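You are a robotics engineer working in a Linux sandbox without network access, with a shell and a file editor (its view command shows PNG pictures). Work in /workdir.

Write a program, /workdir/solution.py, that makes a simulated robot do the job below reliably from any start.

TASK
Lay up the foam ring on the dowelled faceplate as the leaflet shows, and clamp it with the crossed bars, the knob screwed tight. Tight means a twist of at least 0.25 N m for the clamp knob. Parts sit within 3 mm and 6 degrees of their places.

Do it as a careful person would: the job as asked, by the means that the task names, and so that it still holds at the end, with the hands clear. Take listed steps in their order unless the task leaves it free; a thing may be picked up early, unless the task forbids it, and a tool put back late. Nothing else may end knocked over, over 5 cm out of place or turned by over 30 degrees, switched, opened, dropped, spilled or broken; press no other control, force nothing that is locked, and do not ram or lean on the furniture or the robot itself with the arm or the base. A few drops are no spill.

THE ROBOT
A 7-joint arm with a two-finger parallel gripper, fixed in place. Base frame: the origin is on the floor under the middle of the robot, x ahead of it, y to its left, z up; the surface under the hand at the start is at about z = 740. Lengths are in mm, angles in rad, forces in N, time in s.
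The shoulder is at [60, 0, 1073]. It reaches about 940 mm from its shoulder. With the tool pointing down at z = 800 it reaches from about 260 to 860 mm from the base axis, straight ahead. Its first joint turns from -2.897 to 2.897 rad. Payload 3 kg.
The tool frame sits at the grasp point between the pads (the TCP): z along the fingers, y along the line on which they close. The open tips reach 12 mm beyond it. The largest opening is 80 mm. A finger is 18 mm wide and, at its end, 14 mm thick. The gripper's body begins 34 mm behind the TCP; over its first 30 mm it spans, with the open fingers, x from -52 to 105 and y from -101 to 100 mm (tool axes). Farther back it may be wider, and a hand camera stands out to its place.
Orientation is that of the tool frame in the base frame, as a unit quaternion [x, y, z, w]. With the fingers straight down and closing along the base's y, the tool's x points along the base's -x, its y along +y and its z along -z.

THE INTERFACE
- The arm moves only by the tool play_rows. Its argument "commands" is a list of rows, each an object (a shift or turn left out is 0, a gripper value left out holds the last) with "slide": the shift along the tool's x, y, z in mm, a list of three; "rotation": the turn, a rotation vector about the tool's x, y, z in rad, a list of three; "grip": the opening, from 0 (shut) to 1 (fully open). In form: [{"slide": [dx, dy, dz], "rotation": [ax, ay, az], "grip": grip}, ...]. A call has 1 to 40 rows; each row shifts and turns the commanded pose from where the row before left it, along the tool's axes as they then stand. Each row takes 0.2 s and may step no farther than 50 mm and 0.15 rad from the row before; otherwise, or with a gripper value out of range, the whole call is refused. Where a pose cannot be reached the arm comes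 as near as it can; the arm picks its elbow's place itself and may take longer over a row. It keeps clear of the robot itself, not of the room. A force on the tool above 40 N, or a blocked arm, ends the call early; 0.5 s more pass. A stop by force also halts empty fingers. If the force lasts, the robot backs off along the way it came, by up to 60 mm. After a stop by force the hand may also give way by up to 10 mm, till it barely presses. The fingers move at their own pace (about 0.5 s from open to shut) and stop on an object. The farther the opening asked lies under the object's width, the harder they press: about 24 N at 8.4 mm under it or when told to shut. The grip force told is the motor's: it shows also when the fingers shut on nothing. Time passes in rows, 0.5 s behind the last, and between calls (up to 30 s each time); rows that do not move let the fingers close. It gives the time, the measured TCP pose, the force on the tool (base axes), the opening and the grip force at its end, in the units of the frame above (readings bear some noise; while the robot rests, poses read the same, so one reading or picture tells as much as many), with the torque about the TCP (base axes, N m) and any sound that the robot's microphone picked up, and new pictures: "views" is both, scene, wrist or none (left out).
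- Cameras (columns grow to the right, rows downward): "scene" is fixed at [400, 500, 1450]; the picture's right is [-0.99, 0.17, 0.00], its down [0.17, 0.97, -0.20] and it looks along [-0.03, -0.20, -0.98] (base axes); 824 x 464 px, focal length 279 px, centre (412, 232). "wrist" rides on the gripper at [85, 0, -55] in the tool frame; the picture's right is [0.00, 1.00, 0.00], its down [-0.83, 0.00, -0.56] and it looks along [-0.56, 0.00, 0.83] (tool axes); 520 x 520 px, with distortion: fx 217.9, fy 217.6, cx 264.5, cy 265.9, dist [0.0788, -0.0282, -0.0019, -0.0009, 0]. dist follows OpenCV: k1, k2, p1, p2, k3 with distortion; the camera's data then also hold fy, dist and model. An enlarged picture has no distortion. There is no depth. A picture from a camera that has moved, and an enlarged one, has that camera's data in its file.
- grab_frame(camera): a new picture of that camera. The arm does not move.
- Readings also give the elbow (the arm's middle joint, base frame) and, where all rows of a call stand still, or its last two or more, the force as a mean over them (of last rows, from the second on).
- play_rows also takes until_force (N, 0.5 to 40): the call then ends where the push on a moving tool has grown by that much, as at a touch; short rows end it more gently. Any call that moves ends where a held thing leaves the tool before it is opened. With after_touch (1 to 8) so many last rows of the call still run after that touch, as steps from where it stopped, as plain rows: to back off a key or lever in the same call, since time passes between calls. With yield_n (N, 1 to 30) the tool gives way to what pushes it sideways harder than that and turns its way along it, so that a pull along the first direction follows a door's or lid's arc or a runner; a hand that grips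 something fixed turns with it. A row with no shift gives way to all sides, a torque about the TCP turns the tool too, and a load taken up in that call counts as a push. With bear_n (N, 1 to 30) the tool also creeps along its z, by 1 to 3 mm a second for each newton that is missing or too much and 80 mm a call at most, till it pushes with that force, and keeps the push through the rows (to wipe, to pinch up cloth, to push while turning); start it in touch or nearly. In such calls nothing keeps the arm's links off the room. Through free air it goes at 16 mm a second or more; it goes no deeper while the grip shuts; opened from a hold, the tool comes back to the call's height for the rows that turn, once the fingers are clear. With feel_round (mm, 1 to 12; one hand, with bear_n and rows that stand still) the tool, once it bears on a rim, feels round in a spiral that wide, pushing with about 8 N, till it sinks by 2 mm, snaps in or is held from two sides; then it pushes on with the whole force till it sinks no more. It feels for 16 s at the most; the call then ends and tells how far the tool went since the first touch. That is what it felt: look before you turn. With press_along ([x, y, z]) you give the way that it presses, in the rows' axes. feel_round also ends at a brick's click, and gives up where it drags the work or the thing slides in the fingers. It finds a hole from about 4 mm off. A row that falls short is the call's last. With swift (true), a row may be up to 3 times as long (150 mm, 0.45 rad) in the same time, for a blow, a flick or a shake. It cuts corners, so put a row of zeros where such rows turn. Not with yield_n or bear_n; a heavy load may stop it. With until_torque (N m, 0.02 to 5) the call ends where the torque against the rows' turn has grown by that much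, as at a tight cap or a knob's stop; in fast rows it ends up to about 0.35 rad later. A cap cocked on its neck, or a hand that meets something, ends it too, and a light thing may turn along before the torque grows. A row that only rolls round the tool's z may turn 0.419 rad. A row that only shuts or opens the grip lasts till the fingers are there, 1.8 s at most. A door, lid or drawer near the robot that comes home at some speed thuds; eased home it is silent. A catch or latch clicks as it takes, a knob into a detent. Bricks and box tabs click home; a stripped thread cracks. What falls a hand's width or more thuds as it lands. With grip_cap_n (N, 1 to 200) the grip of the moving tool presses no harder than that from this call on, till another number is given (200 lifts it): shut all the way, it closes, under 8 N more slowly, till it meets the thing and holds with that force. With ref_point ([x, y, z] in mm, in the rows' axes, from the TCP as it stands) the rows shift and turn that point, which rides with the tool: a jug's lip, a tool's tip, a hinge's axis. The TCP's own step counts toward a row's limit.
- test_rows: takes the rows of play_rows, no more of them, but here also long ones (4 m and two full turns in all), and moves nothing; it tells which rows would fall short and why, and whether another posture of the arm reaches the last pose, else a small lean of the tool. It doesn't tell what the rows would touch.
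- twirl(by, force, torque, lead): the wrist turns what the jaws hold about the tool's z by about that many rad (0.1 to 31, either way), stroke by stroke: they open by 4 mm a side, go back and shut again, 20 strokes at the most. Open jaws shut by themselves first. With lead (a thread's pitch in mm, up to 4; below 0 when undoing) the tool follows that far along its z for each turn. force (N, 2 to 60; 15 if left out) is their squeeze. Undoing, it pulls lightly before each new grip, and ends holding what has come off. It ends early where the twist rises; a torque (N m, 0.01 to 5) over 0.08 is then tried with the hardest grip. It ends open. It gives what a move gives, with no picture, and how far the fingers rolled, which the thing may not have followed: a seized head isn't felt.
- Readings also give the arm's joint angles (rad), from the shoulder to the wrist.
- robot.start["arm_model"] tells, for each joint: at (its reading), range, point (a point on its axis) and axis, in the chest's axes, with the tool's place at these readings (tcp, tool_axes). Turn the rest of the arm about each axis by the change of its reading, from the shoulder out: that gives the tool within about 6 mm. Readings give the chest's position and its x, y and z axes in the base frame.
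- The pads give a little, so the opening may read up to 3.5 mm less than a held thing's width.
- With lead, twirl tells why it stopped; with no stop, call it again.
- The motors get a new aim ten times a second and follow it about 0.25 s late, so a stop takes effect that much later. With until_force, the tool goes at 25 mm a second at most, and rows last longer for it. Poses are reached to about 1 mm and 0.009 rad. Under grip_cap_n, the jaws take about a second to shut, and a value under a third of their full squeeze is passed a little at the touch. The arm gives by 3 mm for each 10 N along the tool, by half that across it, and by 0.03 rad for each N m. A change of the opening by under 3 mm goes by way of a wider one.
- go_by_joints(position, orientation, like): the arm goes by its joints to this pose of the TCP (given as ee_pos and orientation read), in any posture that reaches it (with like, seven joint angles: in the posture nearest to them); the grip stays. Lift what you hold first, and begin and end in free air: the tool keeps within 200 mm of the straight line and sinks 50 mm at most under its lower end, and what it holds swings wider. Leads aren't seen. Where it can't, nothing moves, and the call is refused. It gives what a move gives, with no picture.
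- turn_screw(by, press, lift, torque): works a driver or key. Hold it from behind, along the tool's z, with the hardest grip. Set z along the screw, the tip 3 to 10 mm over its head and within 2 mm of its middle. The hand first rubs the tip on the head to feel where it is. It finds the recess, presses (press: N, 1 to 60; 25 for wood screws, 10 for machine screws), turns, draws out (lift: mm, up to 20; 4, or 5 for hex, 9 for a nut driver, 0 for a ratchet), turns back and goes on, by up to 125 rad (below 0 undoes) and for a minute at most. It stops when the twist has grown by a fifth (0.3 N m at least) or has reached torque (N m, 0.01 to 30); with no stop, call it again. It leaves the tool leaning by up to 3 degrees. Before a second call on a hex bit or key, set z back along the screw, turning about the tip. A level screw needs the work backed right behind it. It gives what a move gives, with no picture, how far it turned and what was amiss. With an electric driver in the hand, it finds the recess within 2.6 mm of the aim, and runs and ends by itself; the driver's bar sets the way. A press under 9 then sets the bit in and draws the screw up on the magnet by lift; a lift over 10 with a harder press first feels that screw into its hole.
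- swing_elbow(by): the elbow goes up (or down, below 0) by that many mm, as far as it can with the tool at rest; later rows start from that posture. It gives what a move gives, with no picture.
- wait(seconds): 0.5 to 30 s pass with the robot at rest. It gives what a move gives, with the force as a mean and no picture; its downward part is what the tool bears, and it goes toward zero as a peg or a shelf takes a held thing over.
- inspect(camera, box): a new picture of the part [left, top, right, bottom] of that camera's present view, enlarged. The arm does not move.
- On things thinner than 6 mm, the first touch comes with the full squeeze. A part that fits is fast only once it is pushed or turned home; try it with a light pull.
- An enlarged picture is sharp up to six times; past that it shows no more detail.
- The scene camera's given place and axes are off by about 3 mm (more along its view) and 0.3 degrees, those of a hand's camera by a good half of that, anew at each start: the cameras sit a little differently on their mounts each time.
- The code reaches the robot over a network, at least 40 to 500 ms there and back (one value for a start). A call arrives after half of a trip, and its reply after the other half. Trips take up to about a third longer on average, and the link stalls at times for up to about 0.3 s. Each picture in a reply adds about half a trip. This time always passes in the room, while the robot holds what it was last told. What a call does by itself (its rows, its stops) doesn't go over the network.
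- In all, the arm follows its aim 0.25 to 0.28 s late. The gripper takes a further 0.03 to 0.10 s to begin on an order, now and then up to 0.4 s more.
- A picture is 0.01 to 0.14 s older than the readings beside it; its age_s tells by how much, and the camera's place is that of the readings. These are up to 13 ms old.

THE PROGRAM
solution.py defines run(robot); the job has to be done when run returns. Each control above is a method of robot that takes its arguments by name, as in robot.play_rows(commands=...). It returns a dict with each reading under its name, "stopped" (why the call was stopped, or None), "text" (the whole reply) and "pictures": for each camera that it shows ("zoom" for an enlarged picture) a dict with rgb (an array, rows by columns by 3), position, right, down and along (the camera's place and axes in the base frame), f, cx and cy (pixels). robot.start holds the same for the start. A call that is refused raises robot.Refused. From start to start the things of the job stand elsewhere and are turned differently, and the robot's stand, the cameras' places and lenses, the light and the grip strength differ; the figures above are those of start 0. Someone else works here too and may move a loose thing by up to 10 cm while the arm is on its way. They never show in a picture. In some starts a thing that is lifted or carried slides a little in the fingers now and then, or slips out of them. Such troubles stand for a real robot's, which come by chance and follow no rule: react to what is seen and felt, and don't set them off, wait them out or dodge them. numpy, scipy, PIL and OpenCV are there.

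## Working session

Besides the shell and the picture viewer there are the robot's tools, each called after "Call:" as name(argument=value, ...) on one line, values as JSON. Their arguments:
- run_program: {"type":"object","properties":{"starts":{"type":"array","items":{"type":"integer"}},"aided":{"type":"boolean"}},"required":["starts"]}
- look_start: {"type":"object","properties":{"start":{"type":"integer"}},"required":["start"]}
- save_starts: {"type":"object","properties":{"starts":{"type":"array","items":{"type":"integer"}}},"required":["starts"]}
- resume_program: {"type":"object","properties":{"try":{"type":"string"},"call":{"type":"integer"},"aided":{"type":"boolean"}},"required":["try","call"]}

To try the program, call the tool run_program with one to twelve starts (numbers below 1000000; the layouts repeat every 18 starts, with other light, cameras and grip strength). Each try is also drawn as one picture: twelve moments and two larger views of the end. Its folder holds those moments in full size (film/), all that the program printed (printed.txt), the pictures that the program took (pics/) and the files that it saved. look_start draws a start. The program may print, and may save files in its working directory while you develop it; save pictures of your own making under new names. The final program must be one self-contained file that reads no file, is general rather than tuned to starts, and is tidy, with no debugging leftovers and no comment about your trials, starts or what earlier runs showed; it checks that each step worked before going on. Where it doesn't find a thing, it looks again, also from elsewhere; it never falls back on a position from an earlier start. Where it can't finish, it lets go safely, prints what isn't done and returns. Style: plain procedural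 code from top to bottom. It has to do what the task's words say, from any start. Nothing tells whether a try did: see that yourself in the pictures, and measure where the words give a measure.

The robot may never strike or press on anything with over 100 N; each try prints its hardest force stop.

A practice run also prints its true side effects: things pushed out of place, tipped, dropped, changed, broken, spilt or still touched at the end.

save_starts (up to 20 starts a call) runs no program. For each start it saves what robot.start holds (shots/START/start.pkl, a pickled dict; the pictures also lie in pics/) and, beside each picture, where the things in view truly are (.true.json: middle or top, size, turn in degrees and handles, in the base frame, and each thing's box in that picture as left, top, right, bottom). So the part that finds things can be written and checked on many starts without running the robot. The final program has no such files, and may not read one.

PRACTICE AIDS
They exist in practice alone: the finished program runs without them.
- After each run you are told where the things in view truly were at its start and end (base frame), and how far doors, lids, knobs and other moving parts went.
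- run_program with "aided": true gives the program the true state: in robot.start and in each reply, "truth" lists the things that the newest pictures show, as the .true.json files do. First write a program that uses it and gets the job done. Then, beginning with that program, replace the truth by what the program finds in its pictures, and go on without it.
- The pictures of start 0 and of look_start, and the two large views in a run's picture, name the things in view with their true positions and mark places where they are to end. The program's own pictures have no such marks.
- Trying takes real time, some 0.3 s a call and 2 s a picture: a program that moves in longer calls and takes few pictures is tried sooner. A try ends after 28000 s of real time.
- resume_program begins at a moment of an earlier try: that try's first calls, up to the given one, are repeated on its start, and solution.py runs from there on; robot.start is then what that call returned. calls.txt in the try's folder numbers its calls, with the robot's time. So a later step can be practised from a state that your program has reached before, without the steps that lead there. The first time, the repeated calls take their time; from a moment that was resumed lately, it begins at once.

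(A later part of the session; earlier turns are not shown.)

```bash
cd /workdir; wc -l src/*; cat src/f_act.py
```

```text
  377 src/a_kit.py
  119 src/b_arm.py
  409 src/c_vision.py
  147 src/d_plate.py
  156 src/debug.py
  306 src/e_plan.py
  502 src/f_act.py
   12 src/run_survey.py
 2028 total
# ---------------------------------------------------------------- picking up

def creep(target, step, force):
    """Moves slowly to the target, but stops at a touch of that force. Tells whether it got there."""
    return follow([target], step, until_force=force)


def other_readings(part):
    """The poses that would have looked much like the part's own from where it was last seen."""
    kind, where, eye = part['kind'], part['pose'], part['seen_from']
    own = POINTS[kind].mean(0)
    place = apply(where, own)
    poses = [turned_over(eye, where)] if kind == 'knob' else rolled_over(kind, where)
    if not is_plain_upright(kind, where):
        poses += [shifted(where, along_ray(eye, place, place[2] + rise) - place) for rise in (-24, -16, -8, 8, 16, 24)]
        poses.append(flat(*along_ray(eye, place, job['table'] + HEIGHT[kind] + own[2]), yaw_of(where)) @ pose(-own))
    return poses


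def look_closely(part):
    """Measures the part from where the hand is. If it is no longer there, looks round for it."""
    kind = part['kind']
    view = take_view(surroundings(kind, part['pose'], 25))
    view['solids'] = solids_near(middle(kind, part['pose']), part)
    others = [fit_lying(view, kind, guess, (9,) + SPANS) for guess in other_readings(part)]
    fits = [(where, met - 0.03) for where, met in others if could_rest(kind, where)]
    where, met = max(fits + [fit_lying(view, kind, part['pose'])], key=lambda fit: fit[1])
    if met > 0.55 and looks_right(view, kind, colour_map(view, kind, job['grey']), where, 0.5):
        part.update(pose=where, seen_from=eye_of(view))
        return True
    distrust(part)
    return False


def distrust(part):
    """Takes the part's pose for a mistake and looks for the part again."""
    forget(part)
    job['mirages'].append(part['pose'])
    search_near(middle(part['kind'], part['pose']))


def search_near(place):
    update_parts(look_over(place, 330), place, 280)


def hover_over(part, tool, opening):
    """Goes to just above this pose and measures the part. Tells whether it lies where it was thought to."""
    before = part['pose']
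    if not go_to(backed(tool, HOVER), opening=opening):
        part['failures'] += 1
        return False
    return look_closely(part) and apart(part['kind'], before, part['pose']) < 3


def slide(part, shift, tool):
    """Draws the part along the table under the light touch of the shut fingers."""
    if not hover_over(part, tool, 0):
        return
    if creep(raised(tool, 5), 4.0, 4) and not creep(raised(tool, -5), 1.0, 3):
        pressed = raised(job['aim'], -1.0)
        follow([pressed, shifted(pressed, shift)], 3.5, until_force=14)
    follow([raised(tool_now(), HOVER)])
    part['pose'] = shifted(part['pose'], (tool_now()[:3, 3] - tool[:3, 3]) * (1, 1, 0))
    search_near(middle(part['kind'], part['pose']))


def slide_free(part):
    """Slides the part toward where it can be picked. Tells whether there was a way to try."""
    plan = plan_slide(part)
    if plan is not None:
        slide(part, *plan)
    return plan is not None


def descend(tool):
    return creep(backed(tool, 22), 4.0, 6) and creep(backed(tool, 3), 3.0, 6) and creep(tool, 1.5, 6)


def is_holding(kind):
    return abs(job['reading']['opening'] - grip_width(kind)) < 4.5 and not has_slipped()


def first_hold(part, tool):
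    """How the part sits in the fingers while it still lies there. Notes by how much fit_held misjudges its distance."""
    kind, now = part['kind'], inverse(tool_now())
    held = shifted(now @ part['pose'], (0, -apply(now, tool[:3, 3])[1], 0))
    view, job['misjudged'] = take_view(), np.zeros(3)
    where, met = fit_shape(view, kind, tool_now() @ held, (1.5, 1.5, 0, 0, 0, 0.03), (2, 1.2, 0.8, 0.6))
    if met > 0.7 and tilt_of(kind, where) < 0.01:
        held = now @ where
        seen = fit_held(view, kind, held)
        if seen is not None and apart(kind, seen, held) < 6:
            job['misjudged'] = middle(kind, seen) - middle(kind, held)
    return held


def pick(part, grasp):
    """Takes up the part. Gives its pose in the tool's frame, or None."""
    kind, opening = part['kind'], grip_width(part['kind']) + APPROACH_GAP
    if not hover_over(part, part['pose'] @ grasp, opening):
        return None
    tool = part['pose'] @ grasp
    if descend(tool):
        set_grip(0)
        if is_holding(kind):
            forget(part)
            job['carried'] = (part, inverse(grasp))
            return first_hold(part, tool)
        set_grip(opening)
    else:
        job['blocked'].append(tool)
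    part['failures'] += 0.5
    follow([backed(tool_now(), HOVER)])
    search_near(middle(kind, part['pose']))
    return None


def let_go(kind):
    job['carried'] = None
    set_grip(grip_width(kind) + RELEASE_GAP)
    follow([raised(job['aim'], 20)], 10.0)
    follow([raised(job['aim'], 45)] * 3)


def set_down(kind, tools):
    """Sets the held part on the table, in the first of these poses that the tool reaches. Gives where it let go."""
    for tool in tools:
        if go_to(raised(tool, HOVER), hanging=HEIGHT[kind]):
            if creep(raised(tool, 8), 4.0, 4):
                creep(raised(tool, -4), 1.0, 3)
            break
        if not is_holding(kind):
            break
    tool = tool_now()
    let_go(kind)
    return tool


def stand_up(part):
    """Stands a toppled round part up, or lays it where there is room for that. Tells whether there was a way to try."""
    kind, spots = part['kind'], free_spots(part)
    plan = plan_righting(part, part['pose'], spots) or plan_moving(part, spots)
    held = None if plan is None else pick(part, plan[0])
    if held is not None:
        part['pose'] = set_down(kind, [plan[1], part['pose'] @ plan[0]]) @ held
        job['parts'].append(part)
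        search_near(middle(kind, part['pose']))
    return plan is not None


def tip_over(part):
    """Tips a segment or bar from its edge onto its bottom. Tells whether there was a way to try."""
    plan = plan_tipping(part, part['pose'])
    if plan is not None and hover_over(part, plan[0], TIPPING_OPENING):
        if creep(plan[0], 4.0, 4):
            creep(shifted(*plan), 4.0, 10)
        follow([raised(tool_now(), HOVER)])
        forget(part)
        search_near(middle(part['kind'], part['pose']))
    return plan is not None


def turn_over(part):
    """Turns a bar end over end, letting it swivel between the pads. Tells whether there was a way to try."""
    plan = plan_turning_over(part, part['pose'])
    if plan is not None and pick(part, plan[0]) is not None:
        path = plan[1]
        if go_to(raised(path[0], 25), hanging=2 * BAR_HALF_LENGTH):
            creep(raised(path[0], -4), 2.0, 3)
            follow(path[1:], 5.0, until_force=25)
        place = tool_now()[:3, 3]
        let_go(part['kind'])
        search_near(place)
    return plan is not None


def put_right(part):
    """Works at bringing a toppled part upright. Tells whether there was a way to try."""
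    kind, where = part['kind'], part['pose']
    if not is_toppled(kind, where):
        return False
    return (stand_up if kind in ROUNDS else turn_over if is_upside_down(kind, where) else tip_over)(part)


# ---------------------------------------------------------------- laying on

def entry_height(kind):
    """How far above its seat the part is when its hole meets the pin's tip."""
    depth = HEIGHT[kind] / 2 if kind == 'blue' else HEIGHT[kind]
    return (DOWEL_HEIGHT if kind in SEGMENTS else STUD_HEIGHT) + depth - SEAT[kind]


def release_height(kind, tool):
    """How far above its seat the part is let go: the hand cannot pass the stud, nor the knob the thread."""
    points = stack_points()
    for height in np.arange(THREAD_RUN if kind == 'knob' else 0.5, entry_height(kind)):
        if hand_clearance(raised(tool, height), grip_width(kind) + RELEASE_GAP, points) > 2:
            return height
    return entry_height(kind)


def slid_poses(kind, held):
    """The poses that the part may have slid to between the pads."""
    for along, down, pitch in itertools.product(range(-16, 17, 4), (-4, 0, 4, 8, 12), (0, -0.1, 0.1, -0.22, 0.22)):
        if kind in SEGMENTS:
            yield pose((0, 0, down), (0, pitch, 0)) @ held @ flat(0, 0, 0, along / 85)
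        else:
            yield pose((along, 0, down), (0, pitch, 0)) @ held


def fit_held(view, kind, held):
    """How the part sits in the fingers, or None if the picture doesn't show it there."""
    tool, view = shifted(tool_now(), tool_now()[:3, :3] @ job['misjudged']), dict(view, solids=[])
    leeway, spans = (2, 2, 1, 0.02, 0.02, 0.03), FINE_SPANS + (0.6,)
    where, met = fit_shape(view, kind, tool @ held, leeway, spans)
    if met < 0.8 or apart(kind, where, tool @ held) > 4:
        rough = [fit_shape(view, kind, tool @ slid, (3, 3, 3, 0.05, 0.05, 0.05), (3, 1.5))
                 for slid in slid_poses(kind, held)]
        for guess, _ in sorted(rough, key=lambda fit: -fit[1])[:8]:
            other, other_met = fit_shape(view, kind, guess, leeway, spans[1:])
            if other_met > met + 0.02:
                where, met = other, other_met
    return inverse(tool) @ where if met > 0.6 else None


def plate_in_place(view):
    """Tells whether the picture shows the plate where it is held to be, and follows a slight shift."""
    where, met = fit_shape(view, 'plate', job['plate'], (3, 3, 0, 0, 0, 0.03), FINE_SPANS)
    if met > 0.55 and apart('plate', where, job['plate']) > 1.2:
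        job['plate'] = where
    return met > 0.4


def tool_at_seat(seat, held):
    return job['plate'] @ seat @ inverse(held)


def line_up(kind, tool, held):
    """Brings the held part's middle just over its pins, by short steps that each correct the last."""
    point = middle(kind, held)
    for height in (9, 5, 3, 2.2, 1.6, 2.2, 1.6, 2.2):
        if not creep(raised(tool, entry_height(kind) + height), 3.0, 5):
            return False
        if height < 4 and np.linalg.norm((apply(tool_now(), point) - apply(tool, point))[:2]) < 0.45:
            break
    return True


def lower_onto_pins(kind, tool, outward):
    """Lowers the held part over its pins, feeling round where it sticks. Tells whether it may now be let go."""
    entry, end = tool[2, 3] + entry_height(kind), tool[2, 3] + release_height(kind, tool)
    for nudge in NUDGES:
        way = shifted(tool, (*nudge, 0))
        if any(nudge):
            follow([raised(job['aim'], 2), at_height(way, job['aim'][2, 3] + 2)], 2.0)
        if tool_now()[2, 3] > entry - 4:
            creep(at_height(way, entry - 6), 1.5, 4)
        if tool_now()[2, 3] < entry - 4 and is_holding(kind):
            creep(at_height(shifted(way, outward), end), 2.0, 6)
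        if tool_now()[2, 3] < end + 3 or not is_holding(kind):
            break
    return tool_now()[2, 3] < end + 3 and is_holding(kind)


def stands_on_stud(held):
    """Tells whether the held knob is seen upright on the stud, so that the jaws may open."""
    held = fit_held(take_view(), 'knob', held)
    if held is None:
        return False
    where = inverse(job['plate']) @ tool_now() @ held
    return lean_of(where) < 0.08 and np.linalg.norm(where[:2, 3]) < 3.0


def turn_knob():
    """Turns the knob down its thread. Tells whether the twist rose to the torque asked for."""
    for _ in range(6):
        reply = job['robot'].twirl(by=25, force=15, torque=KNOB_TORQUE, lead=THREAD_PITCH)
        note(reply)
        if reply['stopped']:
            return 'torque' in reply['stopped']
    return False


def reach_knob(seat):
    """Brings the open fingers round the knob that stands on the stud. Tells whether that worked."""
    view = take_view(surroundings('knob', job['plate'] @ seat, 30))
    fits = [fit_shape(view, 'knob', raised(job['plate'] @ seat, z), (1, 1, 3, 0, 0, 0)) for z in range(0, 17, 4)]
    where, met = max(fits, key=lambda fit: fit[1])
    tool = tool_down(where[:3, 3] + GRASP_HEIGHT['knob'] * UP, polar(where[:3, 3])[1] + np.mean(YAW_RANGE))
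    return met > 0.55 and go_to(raised(tool, HOVER), opening=grip_width('knob') + APPROACH_GAP) and descend(tool)


def screw_tight(seat):
    """Screws the knob down, taking a new grip if need be. Tells whether it is tight and stands on the washer."""
    job['carried'] = None
    for _ in range(3):
        if not is_holding('knob') and not reach_knob(seat):
            return False
        tight = turn_knob()
        let_go('knob')
        if tight and is_seated('knob', seat):
            return True
    return False


def sits_well(kind, held):
    """Tells whether the part is held so that it can be laid on, and the knob so that it can be turned."""
    if kind == 'knob':
        return np.linalg.norm(apply(held, (0, 0, -14))[:2]) < 2.0 and lean_of(held) < 0.04
    return True


def bring_onto_pins(kind, held, seat):
    """Carries the held part to its seat. Gives how it is held, and whether it is on its pins, ready to be let go."""
    for _ in range(5):
        above = raised(tool_at_seat(seat, held), entry_height(kind) + (16 if kind in SEGMENTS else 26))
        if not go_to(above, hanging=HEIGHT[kind]) or not is_holding(kind):
            break
        view = take_view()
        measured = fit_held(view, kind, held)
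        if measured is None:
            break
        moved, held = apart(kind, measured, held), measured
        view['solids'].append((kind, tool_now() @ held))
        if not plate_in_place(view) or not sits_well(kind, held):
            break
        if moved > 5:
            continue
        outward = (job['plate'] @ seat)[:3, 0] * (kind in SEGMENTS)
        tool = shifted(tool_at_seat(seat, held), 0.2 * outward)
        if line_up(kind, tool, held) and lower_onto_pins(kind, tool, 0.8 * outward):
            if kind != 'knob' or stands_on_stud(held):
                return held, True
        if not is_holding(kind):
            break
        follow([at_height(job['aim'], above[2, 3])], 10.0)
    return held, False


def put_back(part, held):
    set_down(part['kind'], [part['pose'] @ inverse(held)])


def go_above(tools):
    """Brings the open hand above the first of these poses that it reaches, and gives that pose or None."""
    tools = itertools.islice(tools, 3)
    return next((tool for tool in tools if go_to(at_height(tool, travel_height(0)), opening=80)), None)


def pull_outward(kind, where, along, aside, points):
    """Hooks a finger behind the segment and pulls it outward, and that far aside. Tells whether there was a way."""
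    shift = 11 * direction(yaw_of(where) + aside)
    tool = go_above(hook_poses(kind, where, along, shift, points))
    if tool is not None:
        if creep(raised(tool, 20), 4.0, 4) and creep(tool, 2.0, 4):
            creep(shifted(tool, shift), 0.6, 3)
            follow([tool] * 2, 3.0)
        follow([at_height(tool, travel_height(0))] * 3)
    return tool is not None


def drag_outward(where, aside, points):
    """Presses a fingertip on the segment and draws it outward, and that far aside."""
    shift = 9 * direction(yaw_of(where) + aside)
    tool = go_above(fingertip_poses(where, shift, points))
    if tool is not None:
        creep(raised(tool, 30), 4.0, 4)
        creep(raised(tool, -6), 1.5, 8)
        pressed = raised(job['aim'], -4.5)
        follow([pressed, shifted(pressed, shift), shifted(pressed, shift + 8 * UP)], 1.5)
        follow([at_height(tool, travel_height(0))] * 3)


def settle(kind, seat):
    """Frees a segment that hangs on a neighbour's edge, using the play on the dowels. Tells whether it then sits."""
    neighbours = [(job['plate'] @ other, np.sign(yaw_of(inverse(seat) @ other)))
                  for name, other in job['placed'] if name == kind and angle_between(seat, other) < 2]
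    hung = raised(job['plate'] @ seat, HEIGHT[kind] - 3)
    for along, aside in 2 * FREEING_ROUNDS:
        for where, side in neighbours:
            others = np.vstack([everything_but(None), apply(hung, POINTS[kind])])
            others = others[solid_distance(kind, where, others) > 0.5]
            if not (along and pull_outward(kind, where, -along * side, aside * side, others)):
                drag_outward(where, aside * side, others)
        away = -aside * sum(side for _, side in neighbours)
        if not (along and pull_outward(kind, hung, 0.0, away, everything_but(None))):
            drag_outward(job['plate'] @ seat, away, everything_but(None))
        if is_seated(kind, seat):
            return True
    return False


def seen_on_seat(kind, seat):
    view = take_view()
    plate_in_place(dict(view, solids=view['solids'] + [(kind, job['plate'] @ seat)]))
    where, met = fit_shape(view, kind, job['plate'] @ seat, (0.7, 0.7, 2, 0.015, 0.015, 0.015), FINE_SPANS)
    off = np.linalg.norm(middle(kind, where) - middle(kind, job['plate'] @ seat))
    return met > (0.55 if kind in ROUNDS else 0.72) and off < 3.0 and apart(kind, where, job['plate'] @ seat) < 5


def is_seated(kind, seat):
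    """Tells whether the part is seen on its seat, from where the hand is or else from elsewhere."""
    if seen_on_seat(kind, seat):
        return True
    for stand in CHECK_STANDS:
        go_to(plate_stand(job['plate'], *stand), opening=80)
        if seen_on_seat(kind, seat):
            return True
    return False


def finish_seating(kind, seat):
    """Leaves the part that is on its pins in its final place. Tells whether that worked."""
    if kind == 'knob':
        return screw_tight(seat)
    return is_seated(kind, seat) or kind in SEGMENTS and settle(kind, seat)


def fetch(kind):
    """Takes up a part of this kind, after sliding one free if need be. Gives (part, its seat, how it is held)."""
    for _ in range(24):
        if kind in missing_kinds():
            survey(lambda: kind not in missing_kinds())
        parts = [part for part in job['parts'] if part['kind'] == kind]
        parts = [part for part in parts if is_over_plate(middle(kind, part['pose']), 0)] or parts
        plans = [plan for plan in ((*plan_pick(part), part) for part in parts) if plan[1] is not None]
        if plans:
            _, grasp, part = max(plans, key=lambda plan: plan[0])
            held = pick(part, grasp)
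            if held is not None:
                return part, seat_for(kind, part['pose'], grasp), held
        elif not any(put_right(part) or slide_free(part) for part in parts):
            doubtful = [part for part in parts if not is_plain_upright(kind, part['pose'])]
            if not doubtful:
                break
            distrust(doubtful[0])
    return None, None, None


def seen_on_pins(kind, seat):
    """Tells whether a part that is no longer in the fingers is seen on its pins."""
    go_to(plate_stand(job['plate'], *CHECK_STANDS[0]), opening=80)
    view = take_view(surroundings('plate', job['plate'], 20))
    heights = np.arange(0, entry_height(kind), 4.0)
    fits = [fit_shape(view, kind, raised(job['plate'] @ seat, z), (1, 1, 3, 0.05, 0.05, 0.02), FINE_SPANS)
            for z in heights]
    return max(met for _, met in fits) > 0.65


def do_step(kind):
    """Lays one part of this kind on the plate. Tells whether it sits there."""
    for _ in range(5):
        part, seat, held = fetch(kind)
        if part is None:
            return False
        held, on_pins = bring_onto_pins(kind, held, seat)
        place = tool_now()[:3, 3]
        if on_pins:
            if kind != 'knob':
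                let_go(kind)
        elif is_holding(kind):
            put_back(part, held)
        else:
            let_go(kind)
            on_pins = seen_on_pins(kind, seat)
        if on_pins and finish_seating(kind, seat):
            job['placed'].append((kind, seat))
            return True
        if on_pins and seen_on_pins(kind, seat) or not follow_plate():
            return False
        search_near(place)
        search_near(middle(kind, part['pose']))
    return False


def look_round():
    """Finds the plate, the leaflet and the parts. Tells whether the work can begin."""
    if not locate_plate():
        return False
    survey(lambda: job['leaflet'] is not None and not missing_kinds())
    if job['leaflet'] is None:
        return False
    points = apply(inverse(job['leaflet']), everything_but(None))
    low, high = points.min(0), points.max(0) * (0, 1, 0)
    job['stretch'] = cv2.convexHull(apply(job['leaflet'], corners(low, high))[:, :2].astype(np.float32))
    return True


def run(robot):
    job.update(robot=robot, table=TABLE_GUESS, mount=np.eye(4), leaflet=None, stretch=None, parts=[], placed=[],
               mirages=[], blocked=[], carried=None)
    note(robot.start)
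    try:
        if look_round():
            while steps_left() and do_step(steps_left()[0]):
                pass
    except robot.Refused as refusal:
        print('A call was refused:', refusal)
        if job['carried']:
            put_back(*job['carried'])
    follow([at_height(job['aim'], max(job['aim'][2, 3], travel_height(60)))])
    print('Not done: ' + ', '.join(steps_left()) if steps_left() else 'The ring is laid up and clamped tight.')
```

```bash
cd /workdir; cat src/e_plan.py
```

```text
# ---------------------------------------------------------------- planning

def stack_points():
    return np.vstack([apply(where, POINTS[kind]) for kind, where in placed_parts() + [('plate', job['plate'])]])


def everything_but(part):
    """Points on the plate, what is on it, the leaflet and the other loose parts."""
    points = [apply(other['pose'], POINTS[other['kind']]) for other in job['parts'] if other is not part]
    return np.vstack(points + [stack_points(), apply(job['leaflet'], POINTS['leaflet'])])


def obstacles(part, where):
    points = everything_but(part)
    return points[np.linalg.norm(points - middle(part['kind'], where), axis=1) < 340]


def hand_clearance(tool, opening, points):
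    own = apply(inverse(tool), points)
    own = own[(np.abs(own - (25, 0, -80)) < (110, 130, 130)).all(1)]
    forearm = wrist_of(tool)[1]
    least = min(apply(tool, HAND_CORNERS)[:, 2].min() - job['table'] - 6,
                np.linalg.norm(points - forearm, axis=1).min(initial=forearm[2] - job['table']) - 58)
    if apply(tool, corners((-9, -opening / 2 - 14, 12), (9, opening / 2 + 14, 12)))[:, 2].min() < job['table']:
        return 0.0
    for low, high in HAND_BOXES + finger_boxes(opening):
        outside = np.maximum(np.maximum(low - own, own - high), 0)
        least = min(least, np.sqrt((outside ** 2).sum(1).min(initial=1e4)))
    return least


def grip_width(kind):
    return SEGMENTS[kind][0] - RING_INNER + 0.6 if kind in SEGMENTS else 2 * ROUNDS.get(kind, BAR_HALF_WIDTH)


def grasps(kind):
    """The ways to hold the part, as (awkwardness, the tool's pose in the part's frame)."""
    z = GRASP_HEIGHT[kind]
    if kind in SEGMENTS:
        radius = (SEGMENTS[kind][0] + RING_INNER - 0.6) / 2
        holds = [(2 * angle ** 2 / 0.3, radius * direction(angle) + z * UP, angle + side * np.pi / 2)
                 for angle in np.linspace(-0.56, 0.56, 9) for side in (-1, 1)]
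    elif kind in BARS:
        holds = [(abs(offset - 42) / 20, offset * direction(yaw) + z * UP, yaw)
                 for offset in (37, 42, 49, 56) for yaw in (0, np.pi)]
    else:
        holds = [(0.0, z * UP, yaw) for yaw in np.arange(24) * np.pi / 12]
    pitches = (0.0,) if kind == 'knob' else (0.0, -0.1, 0.1) if kind == 'washer' else PITCHES
    return [(cost + 4 * abs(pitch), tool_down(place, yaw, pitch)) for cost, place, yaw in holds for pitch in pitches]


def free_seats(kind, where):
    """The poses, in the plate's frame, in which this part may be laid; a round one as it is turned now."""
    if kind in SEGMENTS:
        turns = np.arange(4) * np.pi / 2 + (0 if kind == 'cream' else np.pi / 4)
        seats = [flat(0, 0, SEAT[kind], turn) for turn in turns]
        taken = [seat for name, seat in job['placed'] if name == kind]
        return [seat for seat in seats if not any(np.allclose(seat, other) for other in taken)]
    if kind in BARS:
        return [flat(0, 0, SEAT[kind], turn + (kind == 'plain') * np.pi / 2) for turn in (0, np.pi)]
    return [flat(0, 0, SEAT[kind], turn) for turn in np.arange(8) * np.pi / 4 + yaw_of(inverse(job['plate']) @ where)]


def seat_for(kind, where, grasp):
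    """The free seat that the arm reaches most easily with this grasp, or None."""
    best, least = None, np.inf
    for seat in free_seats(kind, where):
        tool = job['plate'] @ seat @ grasp
        strain = wrist_strain(tool)
        if strain < least and all(in_reach(at_height(tool, job['plate'][2, 3] + z)) for z in (90, 190)):
            best, least = seat, strain
    return best


def was_blocked(tool):
    """Tells whether the hand has twice been stopped on its way down to about this pose."""
    return sum(np.linalg.norm(tool[:3, 3] - other[:3, 3]) < 8 and angle_between(tool, other) < 0.35
               for other in job['blocked']) > 1


def room_to_pick(part, tool, points):
    """The hand's clearance in this grasp of the part; none where the arm cannot go there and lift."""
    spare = 15.0 * part['failures']
    if not (in_reach(tool, spare) and in_reach(raised(tool, 140), spare)) or was_blocked(tool):
        return 0.0
    return hand_clearance(tool, grip_width(part['kind']) + APPROACH_GAP, points)


def plan_pick(part, where=None):
    """The best grasp of the part that the arm reaches, there and at a seat, with the hand clear: (cost, grasp)."""
    kind, where = part['kind'], part['pose'] if where is None else where
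    best, points = (np.inf, None), obstacles(part, where)
    for cost, grasp in sorted(grasps(kind), key=lambda option: option[0]):
        if cost >= best[0] or is_toppled(kind, where):
            break
        tool = where @ grasp
        room = room_to_pick(part, tool, points)
        cost += 0.3 * max(0.0, 14 - room) + 0.5 * (not in_reach(tool, 15 * part['failures'] + 15)) + 4 * lean_of(tool)
        if room > 3.5 and cost < best[0] and seat_for(kind, where, grasp) is not None:
            best = (cost, grasp)
    return best


def slide_is_free(part, where, shift):
    """Tells whether the part can slide by this shift, clear of all else and within the stretch of the table in use."""
    kind, points = part['kind'], obstacles(part, shifted(where, shift / 2))
    rooms = [solid_distance(kind, shifted(where, share * shift), points).min(initial=99)
             for share in np.linspace(0, 1, 6)]
    return min(rooms) > min(6.0, rooms[0] - 0.5) and within_table(middle(kind, where) + shift) > 15


def press_spots(kind, where):
    if is_toppled(kind, where):
        heights = apply(where, POINTS[kind])[:, 2]
        top = POINTS[kind][heights > heights.max() - 1.5]
        groups = [top[top[:, 0] > 0], top[top[:, 0] < 0]] if kind in BARS else [top]
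        return apply(where, [group.mean(0) for group in groups if len(group)])
    if kind in SEGMENTS:
        return apply(where, [(SEGMENTS[kind][0] + RING_INNER) / 2 * direction(angle) for angle in (0, -0.35, 0.35)])
    return apply(where, [(offset, 0, 0) for offset in ((-32, 32, -60, 60) if kind in BARS else (0,))])


def can_press(tool, opening, shift, points, spare=5.0):
    """Tells whether the hand can come down to this pose and go on by the shift, clear of the points."""
    ways = [shifted(tool, share * shift) for share in (0, 0.5, 1)]
    return (all(in_reach(way, spare) and in_reach(raised(way, 140), spare) for way in ways)
            and all(hand_clearance(way, opening, points) > 4 for way in ways))


def plan_press(spots, shift, points, spare):
    """A pose in which the shut fingers' tips rest on one of the spots and can go on by this shift, or None."""
    leans, turns = (0.2, 0.4, 0.6, -0.42, 0.8, 0.0), np.radians((0, 180, 30, -30, 150, 210, 60, -60, 120, 240, 90, -90))
    tools = (tool_down(spot, polar(spot)[1] + turn, lean) @ pose((9 * np.sign(lean), 0, -12))
             for lean, spot, turn in itertools.product(leans, spots, turns))
    return next((tool for tool in tools if can_press(tool, 0.0, shift, points, spare)), None)


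def fingertip_poses(where, shift, points):
    """For each open finger, a pose in which it rests on the segment and can go on by this shift, clear of the stud."""
    points, tools = points[points[:, 2] > where[2, 3] + 5], []
    for side in (1, -1):
        for roll, radius, angle in itertools.product((0.1, 0.2, 0.3), (78, 86, 94), (0.0, 0.55, -0.55)):
            tip = shifted(where, -shift / 2) @ tool_down(radius * direction(angle), angle + side * np.pi / 2)
            tool = tip @ pose(turn=(side * roll, 0, 0)) @ pose((0, -side * 54, -12))
            if can_press(tool, 80.0, shift, points):
                tools.append(tool)
                break
    return sorted(tools, key=wrist_strain)


def hook_poses(kind, where, along, shift, points):
    """Poses in which one open finger hangs behind the segment, at about that angle along it, and can pull it so."""
    points, own = points[points[:, 2] > where[2, 3] - 45], apply(where, POINTS[kind])
    tilts = sorted(itertools.product((0.0, 0.25, -0.25, 0.42, -0.42), repeat=2), key=np.linalg.norm)
    for (roll, pitch), angle in itertools.product(tilts, (along, 0.8 * along)):
        spot = (RING_INNER - 15) * direction(angle) - 9 * UP
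        tools = [where @ tool_down(spot, angle + turn, pitch) @ pose(turn=(roll, 0, 0)) @ pose((0, side, -12))
                 for turn in np.arange(24) * np.pi / 12 for side in (47, -47)]
        for tool in sorted(tools, key=wrist_strain):
            if can_press(tool, 80.0, 0.6 * shift, points) and hand_clearance(tool, 80.0, own) > 3:
                yield tool


def side_grasps(part, where):
    """The ways open to hold a toppled round part so that pitching the hand tilts it: (the hand's pitch, grasp)."""
    kind = part['kind']
    points = np.vstack([obstacles(part, where), apply(where, POINTS[kind])])
    yaws = np.arctan2(where[1, 2], where[0, 2]) + np.arange(0, 2 * np.pi, np.pi if lean_of(where) > 0.2 else np.pi / 4)
    rolls, depths = ((0.0, 0.25, -0.25), (14, 61, 38)) if kind == 'prop' else ((0.0,), (7,))
    for rise, roll, depth, pitch, yaw in itertools.product((0, 6), rolls, depths, SIDE_PITCHES, yaws):
        spot, rolled = apply(where, (0, 0, -depth)), pose(turn=roll * direction(yaw))
        spot[2] = max(spot[2], job['table'] + max(0.0, above_table(kind, where)) + 17)
        tool = shifted(rolled, spot) @ tool_down(max(rise, 26 * abs(roll)) * UP, yaw, pitch)
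        if room_to_pick(part, tool, points) > 3.5:
            yield pitch, inverse(where) @ tool


def on_table(kind, held, tool):
    return raised(tool, -above_table(kind, tool @ held))


def righting_pitch(kind, held, goal):
    """The hand's pitch that sets the held part on the table with about that tilt, as (miss, pitch), or None."""
    tools = {pitch: tool_down((600, 0, 0), np.pi * (pitch > 0), pitch) for pitch in np.arange(-0.9, 1.4, 0.03)}
    for miss, pitch in sorted((abs(tilt_of(kind, tool @ held) - goal), pitch) for pitch, tool in tools.items()):
        if miss < STEADY[kind] and hand_clearance(on_table(kind, held, tools[pitch]), 60, np.zeros((0, 3))) > 4:
            return max(miss, 0.1), pitch
    return None


def free_spots(part):
    """Places on the table with room round them, the roomiest first."""
    places = make_grid(job['plate'][:2, 3], 720, 30.0).reshape(-1, 2)
    places = np.array([place for place in places if within_table(place) > 40 and 330 < polar(place)[0] < 700])
    rooms = KDTree(everything_but(part)[:, :2]).query(places)[0]
    return [places[index] for index in np.argsort(-rooms)[:25] if rooms[index] > 40]


def set_down_poses(part, held, pitch, spots):
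    """The poses in which the hand, so pitched, can set the held part down on one of these spots."""
    kind = part['kind']
    for spot in spots:
        points = obstacles(part, flat(*spot, job['table']))
        for turn in np.array((0, -1, 1, -2, 2, -3, 3, -4)) * 0.5 + 2.9 * (pitch > 0.3):
            tool = on_table(kind, held, tool_down((*spot, 0), polar(spot)[1] + turn, pitch))
            if (in_reach(tool, 25) and in_reach(raised(tool, 180), 25) and hand_clearance(tool, 60, points) > 4
                    and solid_distance(kind, tool @ held, points).min(initial=99) > 20):
                yield tool


def plan_righting(part, where, spots):
    """A grasp of the toppled part and the tool's pose in which it then stands on one of the spots, or None.

    A knob that lies upside down is first brought onto its rim."""
    goal = np.pi / 2 if is_upside_down(part['kind'], where) else 0.0
    holds = [grasp for _, grasp in itertools.islice(side_grasps(part, where), 60)]
    options = [(righting_pitch(part['kind'], inverse(grasp), goal), grasp) for grasp in holds]
    for (_, pitch), grasp in sorted((option for option in options if option[0]), key=lambda option: option[0][0]):
        for tool in set_down_poses(part, inverse(grasp), pitch, spots):
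            return grasp, tool
    return None


def plan_moving(part, spots):
    """A grasp of the toppled part and the tool's pose for laying it where it can then be stood up, or None."""
    for pitch, grasp in itertools.islice(side_grasps(part, part['pose']), 2):
        for tool in set_down_poses(part, inverse(grasp), pitch, spots[:8]):
            if plan_righting(part, tool @ inverse(grasp), spots[:8]) is not None:
                return grasp, tool
    return None


def plan_tipping(part, where):
    """The start and the rising shift of a push that tips a segment or bar from its edge onto its bottom, or None."""
    kind = part['kind']
    own, points = apply(where, POINTS[kind]), obstacles(part, where)
    height, back = own[:, 2].max() - job['table'], np.arctan2(-where[1, 2], -where[0, 2])
    for yaw, turn in itertools.product((back,) if kind in BARS else (back, back + np.pi), (0, np.pi)):
        way = direction(yaw)
        place = own.mean(0) + (((own - own.mean(0)) @ way).min() - 17) * way
        tool = tool_down((*place[:2], job['table'] + 0.65 * height + 6.5), yaw + turn)
        shift = (12 + 0.65 * height) * (way + 0.7 * UP)
        if (slide_is_free(part, where, height * way) and can_press(tool, TIPPING_OPENING, shift, points)
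                and hand_clearance(tool, TIPPING_OPENING, own) > 4):
            return tool, shift
    return None


def laying_paths(part, pitch):
    """The paths by which the hand, at first so pitched, can lay down a hanging bar with its foot on the table."""
    place, length = middle(part['kind'], part['pose']), BAR_HALF_LENGTH + BAR_END_GRASP
    spots = sorted(free_spots(part), key=lambda spot: np.linalg.norm(spot - place[:2]))
    for spot, turn in itertools.product(spots, (0.0, 0.5, -0.5, 1.0, -1.0)):
        yaw, centre = polar(spot)[1] + turn + 2.9 * (pitch > 0), np.r_[spot, job['table']]
        way, points = np.sign(pitch) * direction(yaw), obstacles(part, pose(centre))
        path = [tool_down(centre + length * ((1.1 * np.sin(tilt) - 0.55) * way + np.cos(tilt) * UP), yaw, lean)
                for tilt, lean in np.linspace((PAST_UPRIGHT, pitch), (1.47, 0.0), 14)]
        if (all(within_table(centre + end * way) > 0 for end in (-length / 2, length / 2))
                and np.linalg.norm(points[:, :2] - spot, axis=1).min(initial=999) > 0.7 * length
                and all(in_reach(tool, 25) and hand_clearance(tool, 60, points) > 4 for tool in path)):
            yield path


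def plan_turning_over(part, where):
    """A grasp at one end of a bar that lies upside down, and a path that lays it down the right way up, or None."""
    points = obstacles(part, where)
    for pitch, end in itertools.product((0.8, 0.6, 0.45, -0.35, 0.3), (1, -1)):
        yaw = yaw_of(where) + np.pi * (end * pitch < 0)
        tool = tool_down(apply(where, (end * BAR_END_GRASP, 0, -16.5)), yaw, pitch)
        if room_to_pick(part, tool, points) > 3.5:
            for path in laying_paths(part, pitch - np.sign(pitch) * (np.pi / 2 + PAST_UPRIGHT)):
                return inverse(where) @ tool, path
    return None


def pick_cost(part, where):
    """How awkward it would be to pick the part, or to put it right, if it lay there."""
    kind = part['kind']
    if not is_toppled(kind, where):
        return plan_pick(part, where)[0]
    if kind in ROUNDS:
        return 0.0 if any(side_grasps(part, where)) else np.inf
    return 0.0 if (plan_turning_over if is_upside_down(kind, where) else plan_tipping)(part, where) else np.inf


def plan_slide(part):
    """A shift that brings the part to where it can be picked, with the pose for pressing on it, or None.

    A round part on its side is rolled rather than dragged along its axis."""
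    kind, where = part['kind'], part['pose']
    farthest = 35 if is_toppled(kind, where) and kind not in BARS else 140
    best, least = None, np.inf
    for distance, angle in itertools.product((15, 28, 45, 70, 100, 140), np.arange(16) * np.pi / 8):
        shift = distance * direction(angle)
        if distance / 30 < least - 1e-6 and slide_is_free(part, where, shift):
            dragged = abs(direction(angle) @ where[:3, 2]) * (kind in ROUNDS)
            cost = distance / 30 + 2 * dragged + pick_cost(part, shifted(where, shift))
            if cost < least:
                shift = min(distance, farthest) * direction(angle)
                points = obstacles(part, shifted(where, shift / 2))
                tool = plan_press(press_spots(kind, where), shift, points, 5 + 15.0 * part['failures'])
                if tool is not None:
                    best, least = (shift, tool), cost
    return best
```

```bash
cd /workdir; cat src/b_arm.py; sed -n 1,140p src/a_kit.py
```

```text
# ---------------------------------------------------------------- the arm

def tool_now():
    reading = job['reading']
    return pose(reading['ee_pos'], Rotation.from_quat(reading['orientation']).as_rotvec())


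def is_at(aim, slack):
    return np.linalg.norm(tool_now()[:3, 3] - aim[:3, 3]) < slack and angle_between(tool_now(), aim) < slack / 200


def has_slipped():
    return 'left the tool' in (job['reading']['stopped'] or '')


def note(reading, aim=None, trust=0.0):
    """Takes in a reply and tells whether the arm got to the aim.

    The arm wanders about its aim, more so in fast moves. The pose from which the next rows count is therefore moved
    toward the measured one only by the share trust."""
    job['reading'] = reading
    expected = aim is not None and not reading['stopped']
    if expected and not is_at(aim, 5):
        job['reading'] = job['robot'].wait(seconds=1.5)
    arrived = expected and is_at(aim, 11)
    job['aim'] = tool_now()
    if arrived:
        job['aim'] = shifted(job['aim'], (1 - trust) * (aim[:3, 3] - job['aim'][:3, 3]))
    return arrived


def rows_between(start, end, step):
    turn = turn_of(inverse(start) @ end)
    shift = end[:3, 3] - start[:3, 3]
    count = int(max(1, np.ceil(np.linalg.norm(shift) / step), np.ceil(np.linalg.norm(turn) / 0.14)))
    axes = [(start @ pose(turn=turn * i / count))[:3, :3] for i in range(count)]
    return [{'slide': (a.T @ shift / count).tolist(), 'rotation': (turn / count).tolist()} for a in axes]


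def follow(path, step=45.0, opening=None, **options):
    """Moves the tool through the poses of the path. Tells whether it got to the last one."""
    rows, aims = [], []
    aim = job['aim']
    for end in path:
        for row in rows_between(aim, end, step):
            aim = aim @ pose(row['slide'], row['rotation'])
            rows.append(row)
            aims.append(aim)
    if opening is not None:
        rows[0]['grip'] = min(opening / 80.0, 1.0)
    for first in range(0, len(rows), 40):
        reply = job['robot'].play_rows(commands=rows[first:first + 40], **options)
        if not note(reply, aims[first:first + 40][-1], 0.5 if step < 4 else 0.15):
            return False
    return True


def set_grip(opening):
    note(job['robot'].play_rows(commands=[{'grip': min(opening / 80.0, 1.0)}]), job['aim'])
    return job['reading']['opening']


def level_path(start, end):
    """Straight from pose to pose, round the zone too near the shoulder, the wrist turning within its range."""
    (lean_a, yaw_a), (lean_b, yaw_b) = lean_and_yaw(start), lean_and_yaw(end)
    nearest = min(polar(start[:3, 3])[0], polar(end[:3, 3])[0], 360.0)
    count = int(max(1, np.ceil(np.linalg.norm(end[:3, 3] - start[:3, 3]) / 38), np.ceil(abs(yaw_b - yaw_a) / 0.125),
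                    np.ceil(np.linalg.norm(lean_b - lean_a) / 0.06)))
    path = []
    for share in np.arange(1, count + 1) / count:
        place = start[:3, 3] + share * (end[:3, 3] - start[:3, 3])
        radius, azimuth = polar(place)
        place = place + max(0.0, nearest - radius) * direction(azimuth)
        lean, yaw = lean_a + share * (lean_b - lean_a), yaw_a + share * (yaw_b - yaw_a)
        path.append(pose(place, lean) @ tool_down((0, 0, 0), yaw))
    return path


def travel_height(hanging=15.0):
    return job['table'] + PLATE_HEIGHT + STUD_HEIGHT + hanging + 25.0


def is_twisted():
    """Tells whether the arm, which picks its elbow's place itself, is winding up toward the stop of a joint."""
    angles = job['reading']['joint angles']
    return abs(angles[2]) > 1.0 or abs(angles[4]) > 2.0


def untwist(lowest):
    """Brings the arm back to its plain posture, the elbow up, with the tool kept well above that height."""
    azimuth = polar(job['aim'][:3, 3])[1]
    home = at_height(tool_down(SHOULDER + 450 * direction(azimuth), azimuth), lowest + 170)
    if not follow([at_height(job['aim'], home[2, 3])]):
        follow(level_path(job['aim'], home))
    if tool_now()[2, 3] > lowest + 50:
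        orientation = Rotation.from_matrix(home[:3, :3]).as_quat()
        with contextlib.suppress(job['robot'].Refused):
            note(job['robot'].go_by_joints(position=home[:3, 3].tolist(), orientation=orientation.tolist(),
                                           like=[float(azimuth), *PLAIN_POSTURE]))


def go_to(target, hanging=15.0, opening=None):
    """Up, across above the stud with what hangs under the tool, and down to the target, where it settles."""
    height = travel_height(hanging)
    if np.linalg.norm(target[:2, 3] - job['aim'][:2, 3]) < 25 and angle_between(job['aim'], target) < 0.3:
        return follow([target] * 3, opening=opening)
    for _ in range(2):
        if job['aim'][2, 3] < height - 5 and not follow([at_height(job['aim'], height)]):
            break
        if is_twisted():
            untwist(height)
        path = level_path(job['aim'], at_height(target, max(height, target[2, 3])))
        if follow(path + [path[-1]] + [target] * 4, opening=opening):
            return True
        if has_slipped() or not is_twisted():
            break
    return False


"""Lay up the foam ring on the dowelled faceplate and clamp it, in the leaflet's order.

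The hand's camera measures the plate and the parts by fitting their edges. Each part is then measured again from
near, picked up, measured in the fingers, lowered over its pins by touch and checked on its seat. A part that
slips out is looked for and, if it has toppled, stood up again.

Lengths are in mm, angles in rad. A pose is a 4x4 matrix in the base frame. A part's own frame lies in its top
face, z up: at its hole, or for a foam segment at the centre of the ring, with x through the segment's middle.
"""
import contextlib
import itertools

import cv2
import numpy as np
from scipy import ndimage
from scipy.spatial import KDTree
from scipy.spatial.transform import Rotation

# ---------------------------------------------------------------- the kit and the robot

STEPS = ['prop'] + ['green'] * 4 + ['cream'] * 4 + ['pink'] * 4 + ['plain', 'blue', 'washer', 'knob']
SEGMENTS = {'green': (109.0, 30.0), 'cream': (105.0, 15.0), 'pink': (101.0, 30.0)}    # outer radius, holes' degrees
ROUNDS = {'prop': 17.0, 'washer': 16.0, 'knob': 22.0}                                 # outer radius
BARS = ('plain', 'blue')
HEIGHT = dict(prop=75.0, green=25.0, cream=25.0, pink=25.0, plain=20.0, blue=20.0, washer=10.0, knob=28.0,
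              plate=21.0)
SEAT = dict(prop=75.0, green=25.0, cream=50.0, pink=75.0, plain=95.0, blue=95.0, washer=105.0, knob=133.0)
RING_INNER, SEGMENT_HOLE, STUD_HOLE, KNOB_HUB, KNOB_STAR = 63.1, 4.8, 5.8, 11.0, 16.0
BAR_HALF_LENGTH, BAR_HALF_WIDTH, NOTCH_HALF = 100.0, 17.0, 17.9
PLATE_RADIUS, PLATE_HEIGHT, DOWEL_HEIGHT, STUD_HEIGHT = 120.0, 21.0, 90.0, 122.5
LEAFLET_HALF, LEAFLET_SLOPE = 214.0, 0.42
DOWEL_ANGLES = np.radians([quarter + side for quarter in (0, 90, 180, 270) for side in (-15, 15)])
DOWELS = 84.1 * np.c_[np.cos(DOWEL_ANGLES), np.sin(DOWEL_ANGLES)]
GRASP_HEIGHT = dict(prop=-7.0, green=-3.0, cream=-3.0, pink=-3.0, plain=-2.0, blue=-2.0, washer=3.5, knob=-6.0)
PITCHES = (0.0, -0.12, 0.12, -0.25, 0.25, 0.4)
SIDE_PITCHES = (-0.2, -0.3, -0.4, 0.8, 0.88, -0.1, 0.0, 0.7, 0.6, 0.15, 0.3, 0.45)
STEADY = dict(prop=0.22, washer=0.6, knob=0.3)      # tilt from which a part rocks upright by itself
APPROACH_GAP, RELEASE_GAP, HOVER = 13.0, 8.0, 42.0
TIPPING_OPENING, BAR_END_GRASP, PAST_UPRIGHT = 50.0, 82.0, 0.2
NUDGES = ((0, 0), (0.9, 0.5), (-0.9, -0.5), (-0.5, 0.9), (0.5, -0.9))
# Freeing a segment: how far toward the joint a neighbour is hooked (None: dragged), and how far aside it is drawn.
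FREEING_ROUNDS = ((0.22, 0.1), (None, 0.35), (0.4, 0.2), (None, 0.7), (0.22, -0.15), (None, 0.0))
THREAD_PITCH, THREAD_RUN, KNOB_TORQUE = 1.5, 9.5, 0.45

# Hue (degrees) and range of saturation in the plane of log(R/G), log(B/G), against the grey of the table.
COLOURS = dict(green=(-160, 0.18, 2.0), cream=(-70, 0.10, 0.42), pink=(-5, 0.18, 0.9), blue=(135, 0.22, 3.0),
               plain=(-58, 0.30, 1.3), prop=(-58, 0.30, 1.3), plate=(-33, 0.35, 1.5))
# How far to each side of an expected edge the picture is searched, round by round of a fit.
WIDE_SPANS, SPANS, FINE_SPANS = (20, 10, 5, 2, 1), (5, 3, 2, 1.2, 0.8), (3, 2, 1.2, 0.8)

TABLE_GUESS = 740.0
SHOULDER = np.array([60.0, 0.0, 1073.0])
WRIST_NEAR, WRIST_FAR = 222.0, 709.0        # usable distances from the shoulder to the wrist
YAW_RANGE = (-1.75, 3.3)                    # usable yaw of the tool against the arm's direction
PLAIN_POSTURE = (-0.2, 0.0, 2.2, 0.0, 1.1, 0.0)     # all joints but the first
CAMERA_PLACE = np.array([85.0, 0.0, -55.0])
CAMERA_AXES = np.array([[0.0, 1.0, 0.0], [-0.827, 0.0, -0.562], [-0.562, 0.0, 0.827]])
# Where the hand looks at the plate from: the wrist's turn, its pitch, the distance and how far aside.
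CHECK_STANDS = ((0.0, 0.3, 215, 0), (2.0, 0.0, 215, 0))
PLATE_STANDS = ((0.0, 0.5, 235, 0), (-1.3, 0.0, 165, 60), (-0.3, 0.0, 165, -70), (0.6, 0.15, 290, 100),
                (1.4, -0.15, 235, -80), (2.0, 0.0, 165, 70), (2.9, 0.0, 175, -40))
UP = np.array([0.0, 0.0, 1.0])

job = {}    # what is known of the arm, the table and the parts


# ---------------------------------------------------------------- poses

def pose(place=(0, 0, 0), turn=(0, 0, 0)):
    matrix = np.eye(4)
    matrix[:3, :3] = cv2.Rodrigues(np.array(turn, float))[0]
    matrix[:3, 3] = place
    return matrix


def flat(x, y, z, yaw=0.0):
    return pose((x, y, z), (0, 0, yaw))


def tool_down(place, yaw, pitch=0.0):
    """Fingers down, the camera behind them as seen along yaw; a positive pitch swings the tips backward."""
    return flat(*place, yaw) @ pose(turn=(0, np.pi + pitch, 0))


def shifted(matrix, shift):
    return pose(shift) @ matrix


def raised(matrix, height):
    return shifted(matrix, (0, 0, height))


def at_height(matrix, z):
    return raised(matrix, z - matrix[2, 3])


def inverse(matrix):
    return np.linalg.inv(matrix)


def apply(matrix, points):
    return np.asarray(points, float) @ matrix[:3, :3].T + matrix[:3, 3]


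def turn_of(matrix):
    return Rotation.from_matrix(matrix[:3, :3]).as_rotvec()


def angle_between(a, b):
    return np.linalg.norm(turn_of(inverse(a) @ b))


def yaw_of(matrix):
    return np.arctan2(matrix[1, 0], matrix[0, 0])


def lean_of(matrix):
    return np.arccos(min(1.0, abs(matrix[2, 2])))


def backed(tool, distance):
    """The tool drawn back from a grasp, as straight up as the pads' plane allows."""
    way = UP - tool[2, 1] * tool[:3, 1]
    return shifted(tool, distance * way / np.linalg.norm(way))


def direction(angle):
    return np.array([np.cos(angle), np.sin(angle), 0.0])


def polar(place):
    x, y = np.asarray(place[:2]) - SHOULDER[:2]
    return np.hypot(x, y), np.arctan2(y, x)


def lean_and_yaw(tool):
    """Splits the tool's orientation into its lean from straight down and its yaw, unwound as the wrist has it."""
    axis = np.cross(-UP, tool[:3, 2])
    lean = axis / max(np.linalg.norm(axis), 1e-9) * np.arccos(np.clip(-tool[2, 2], -1, 1))
    upright = pose(turn=-lean) @ tool
```

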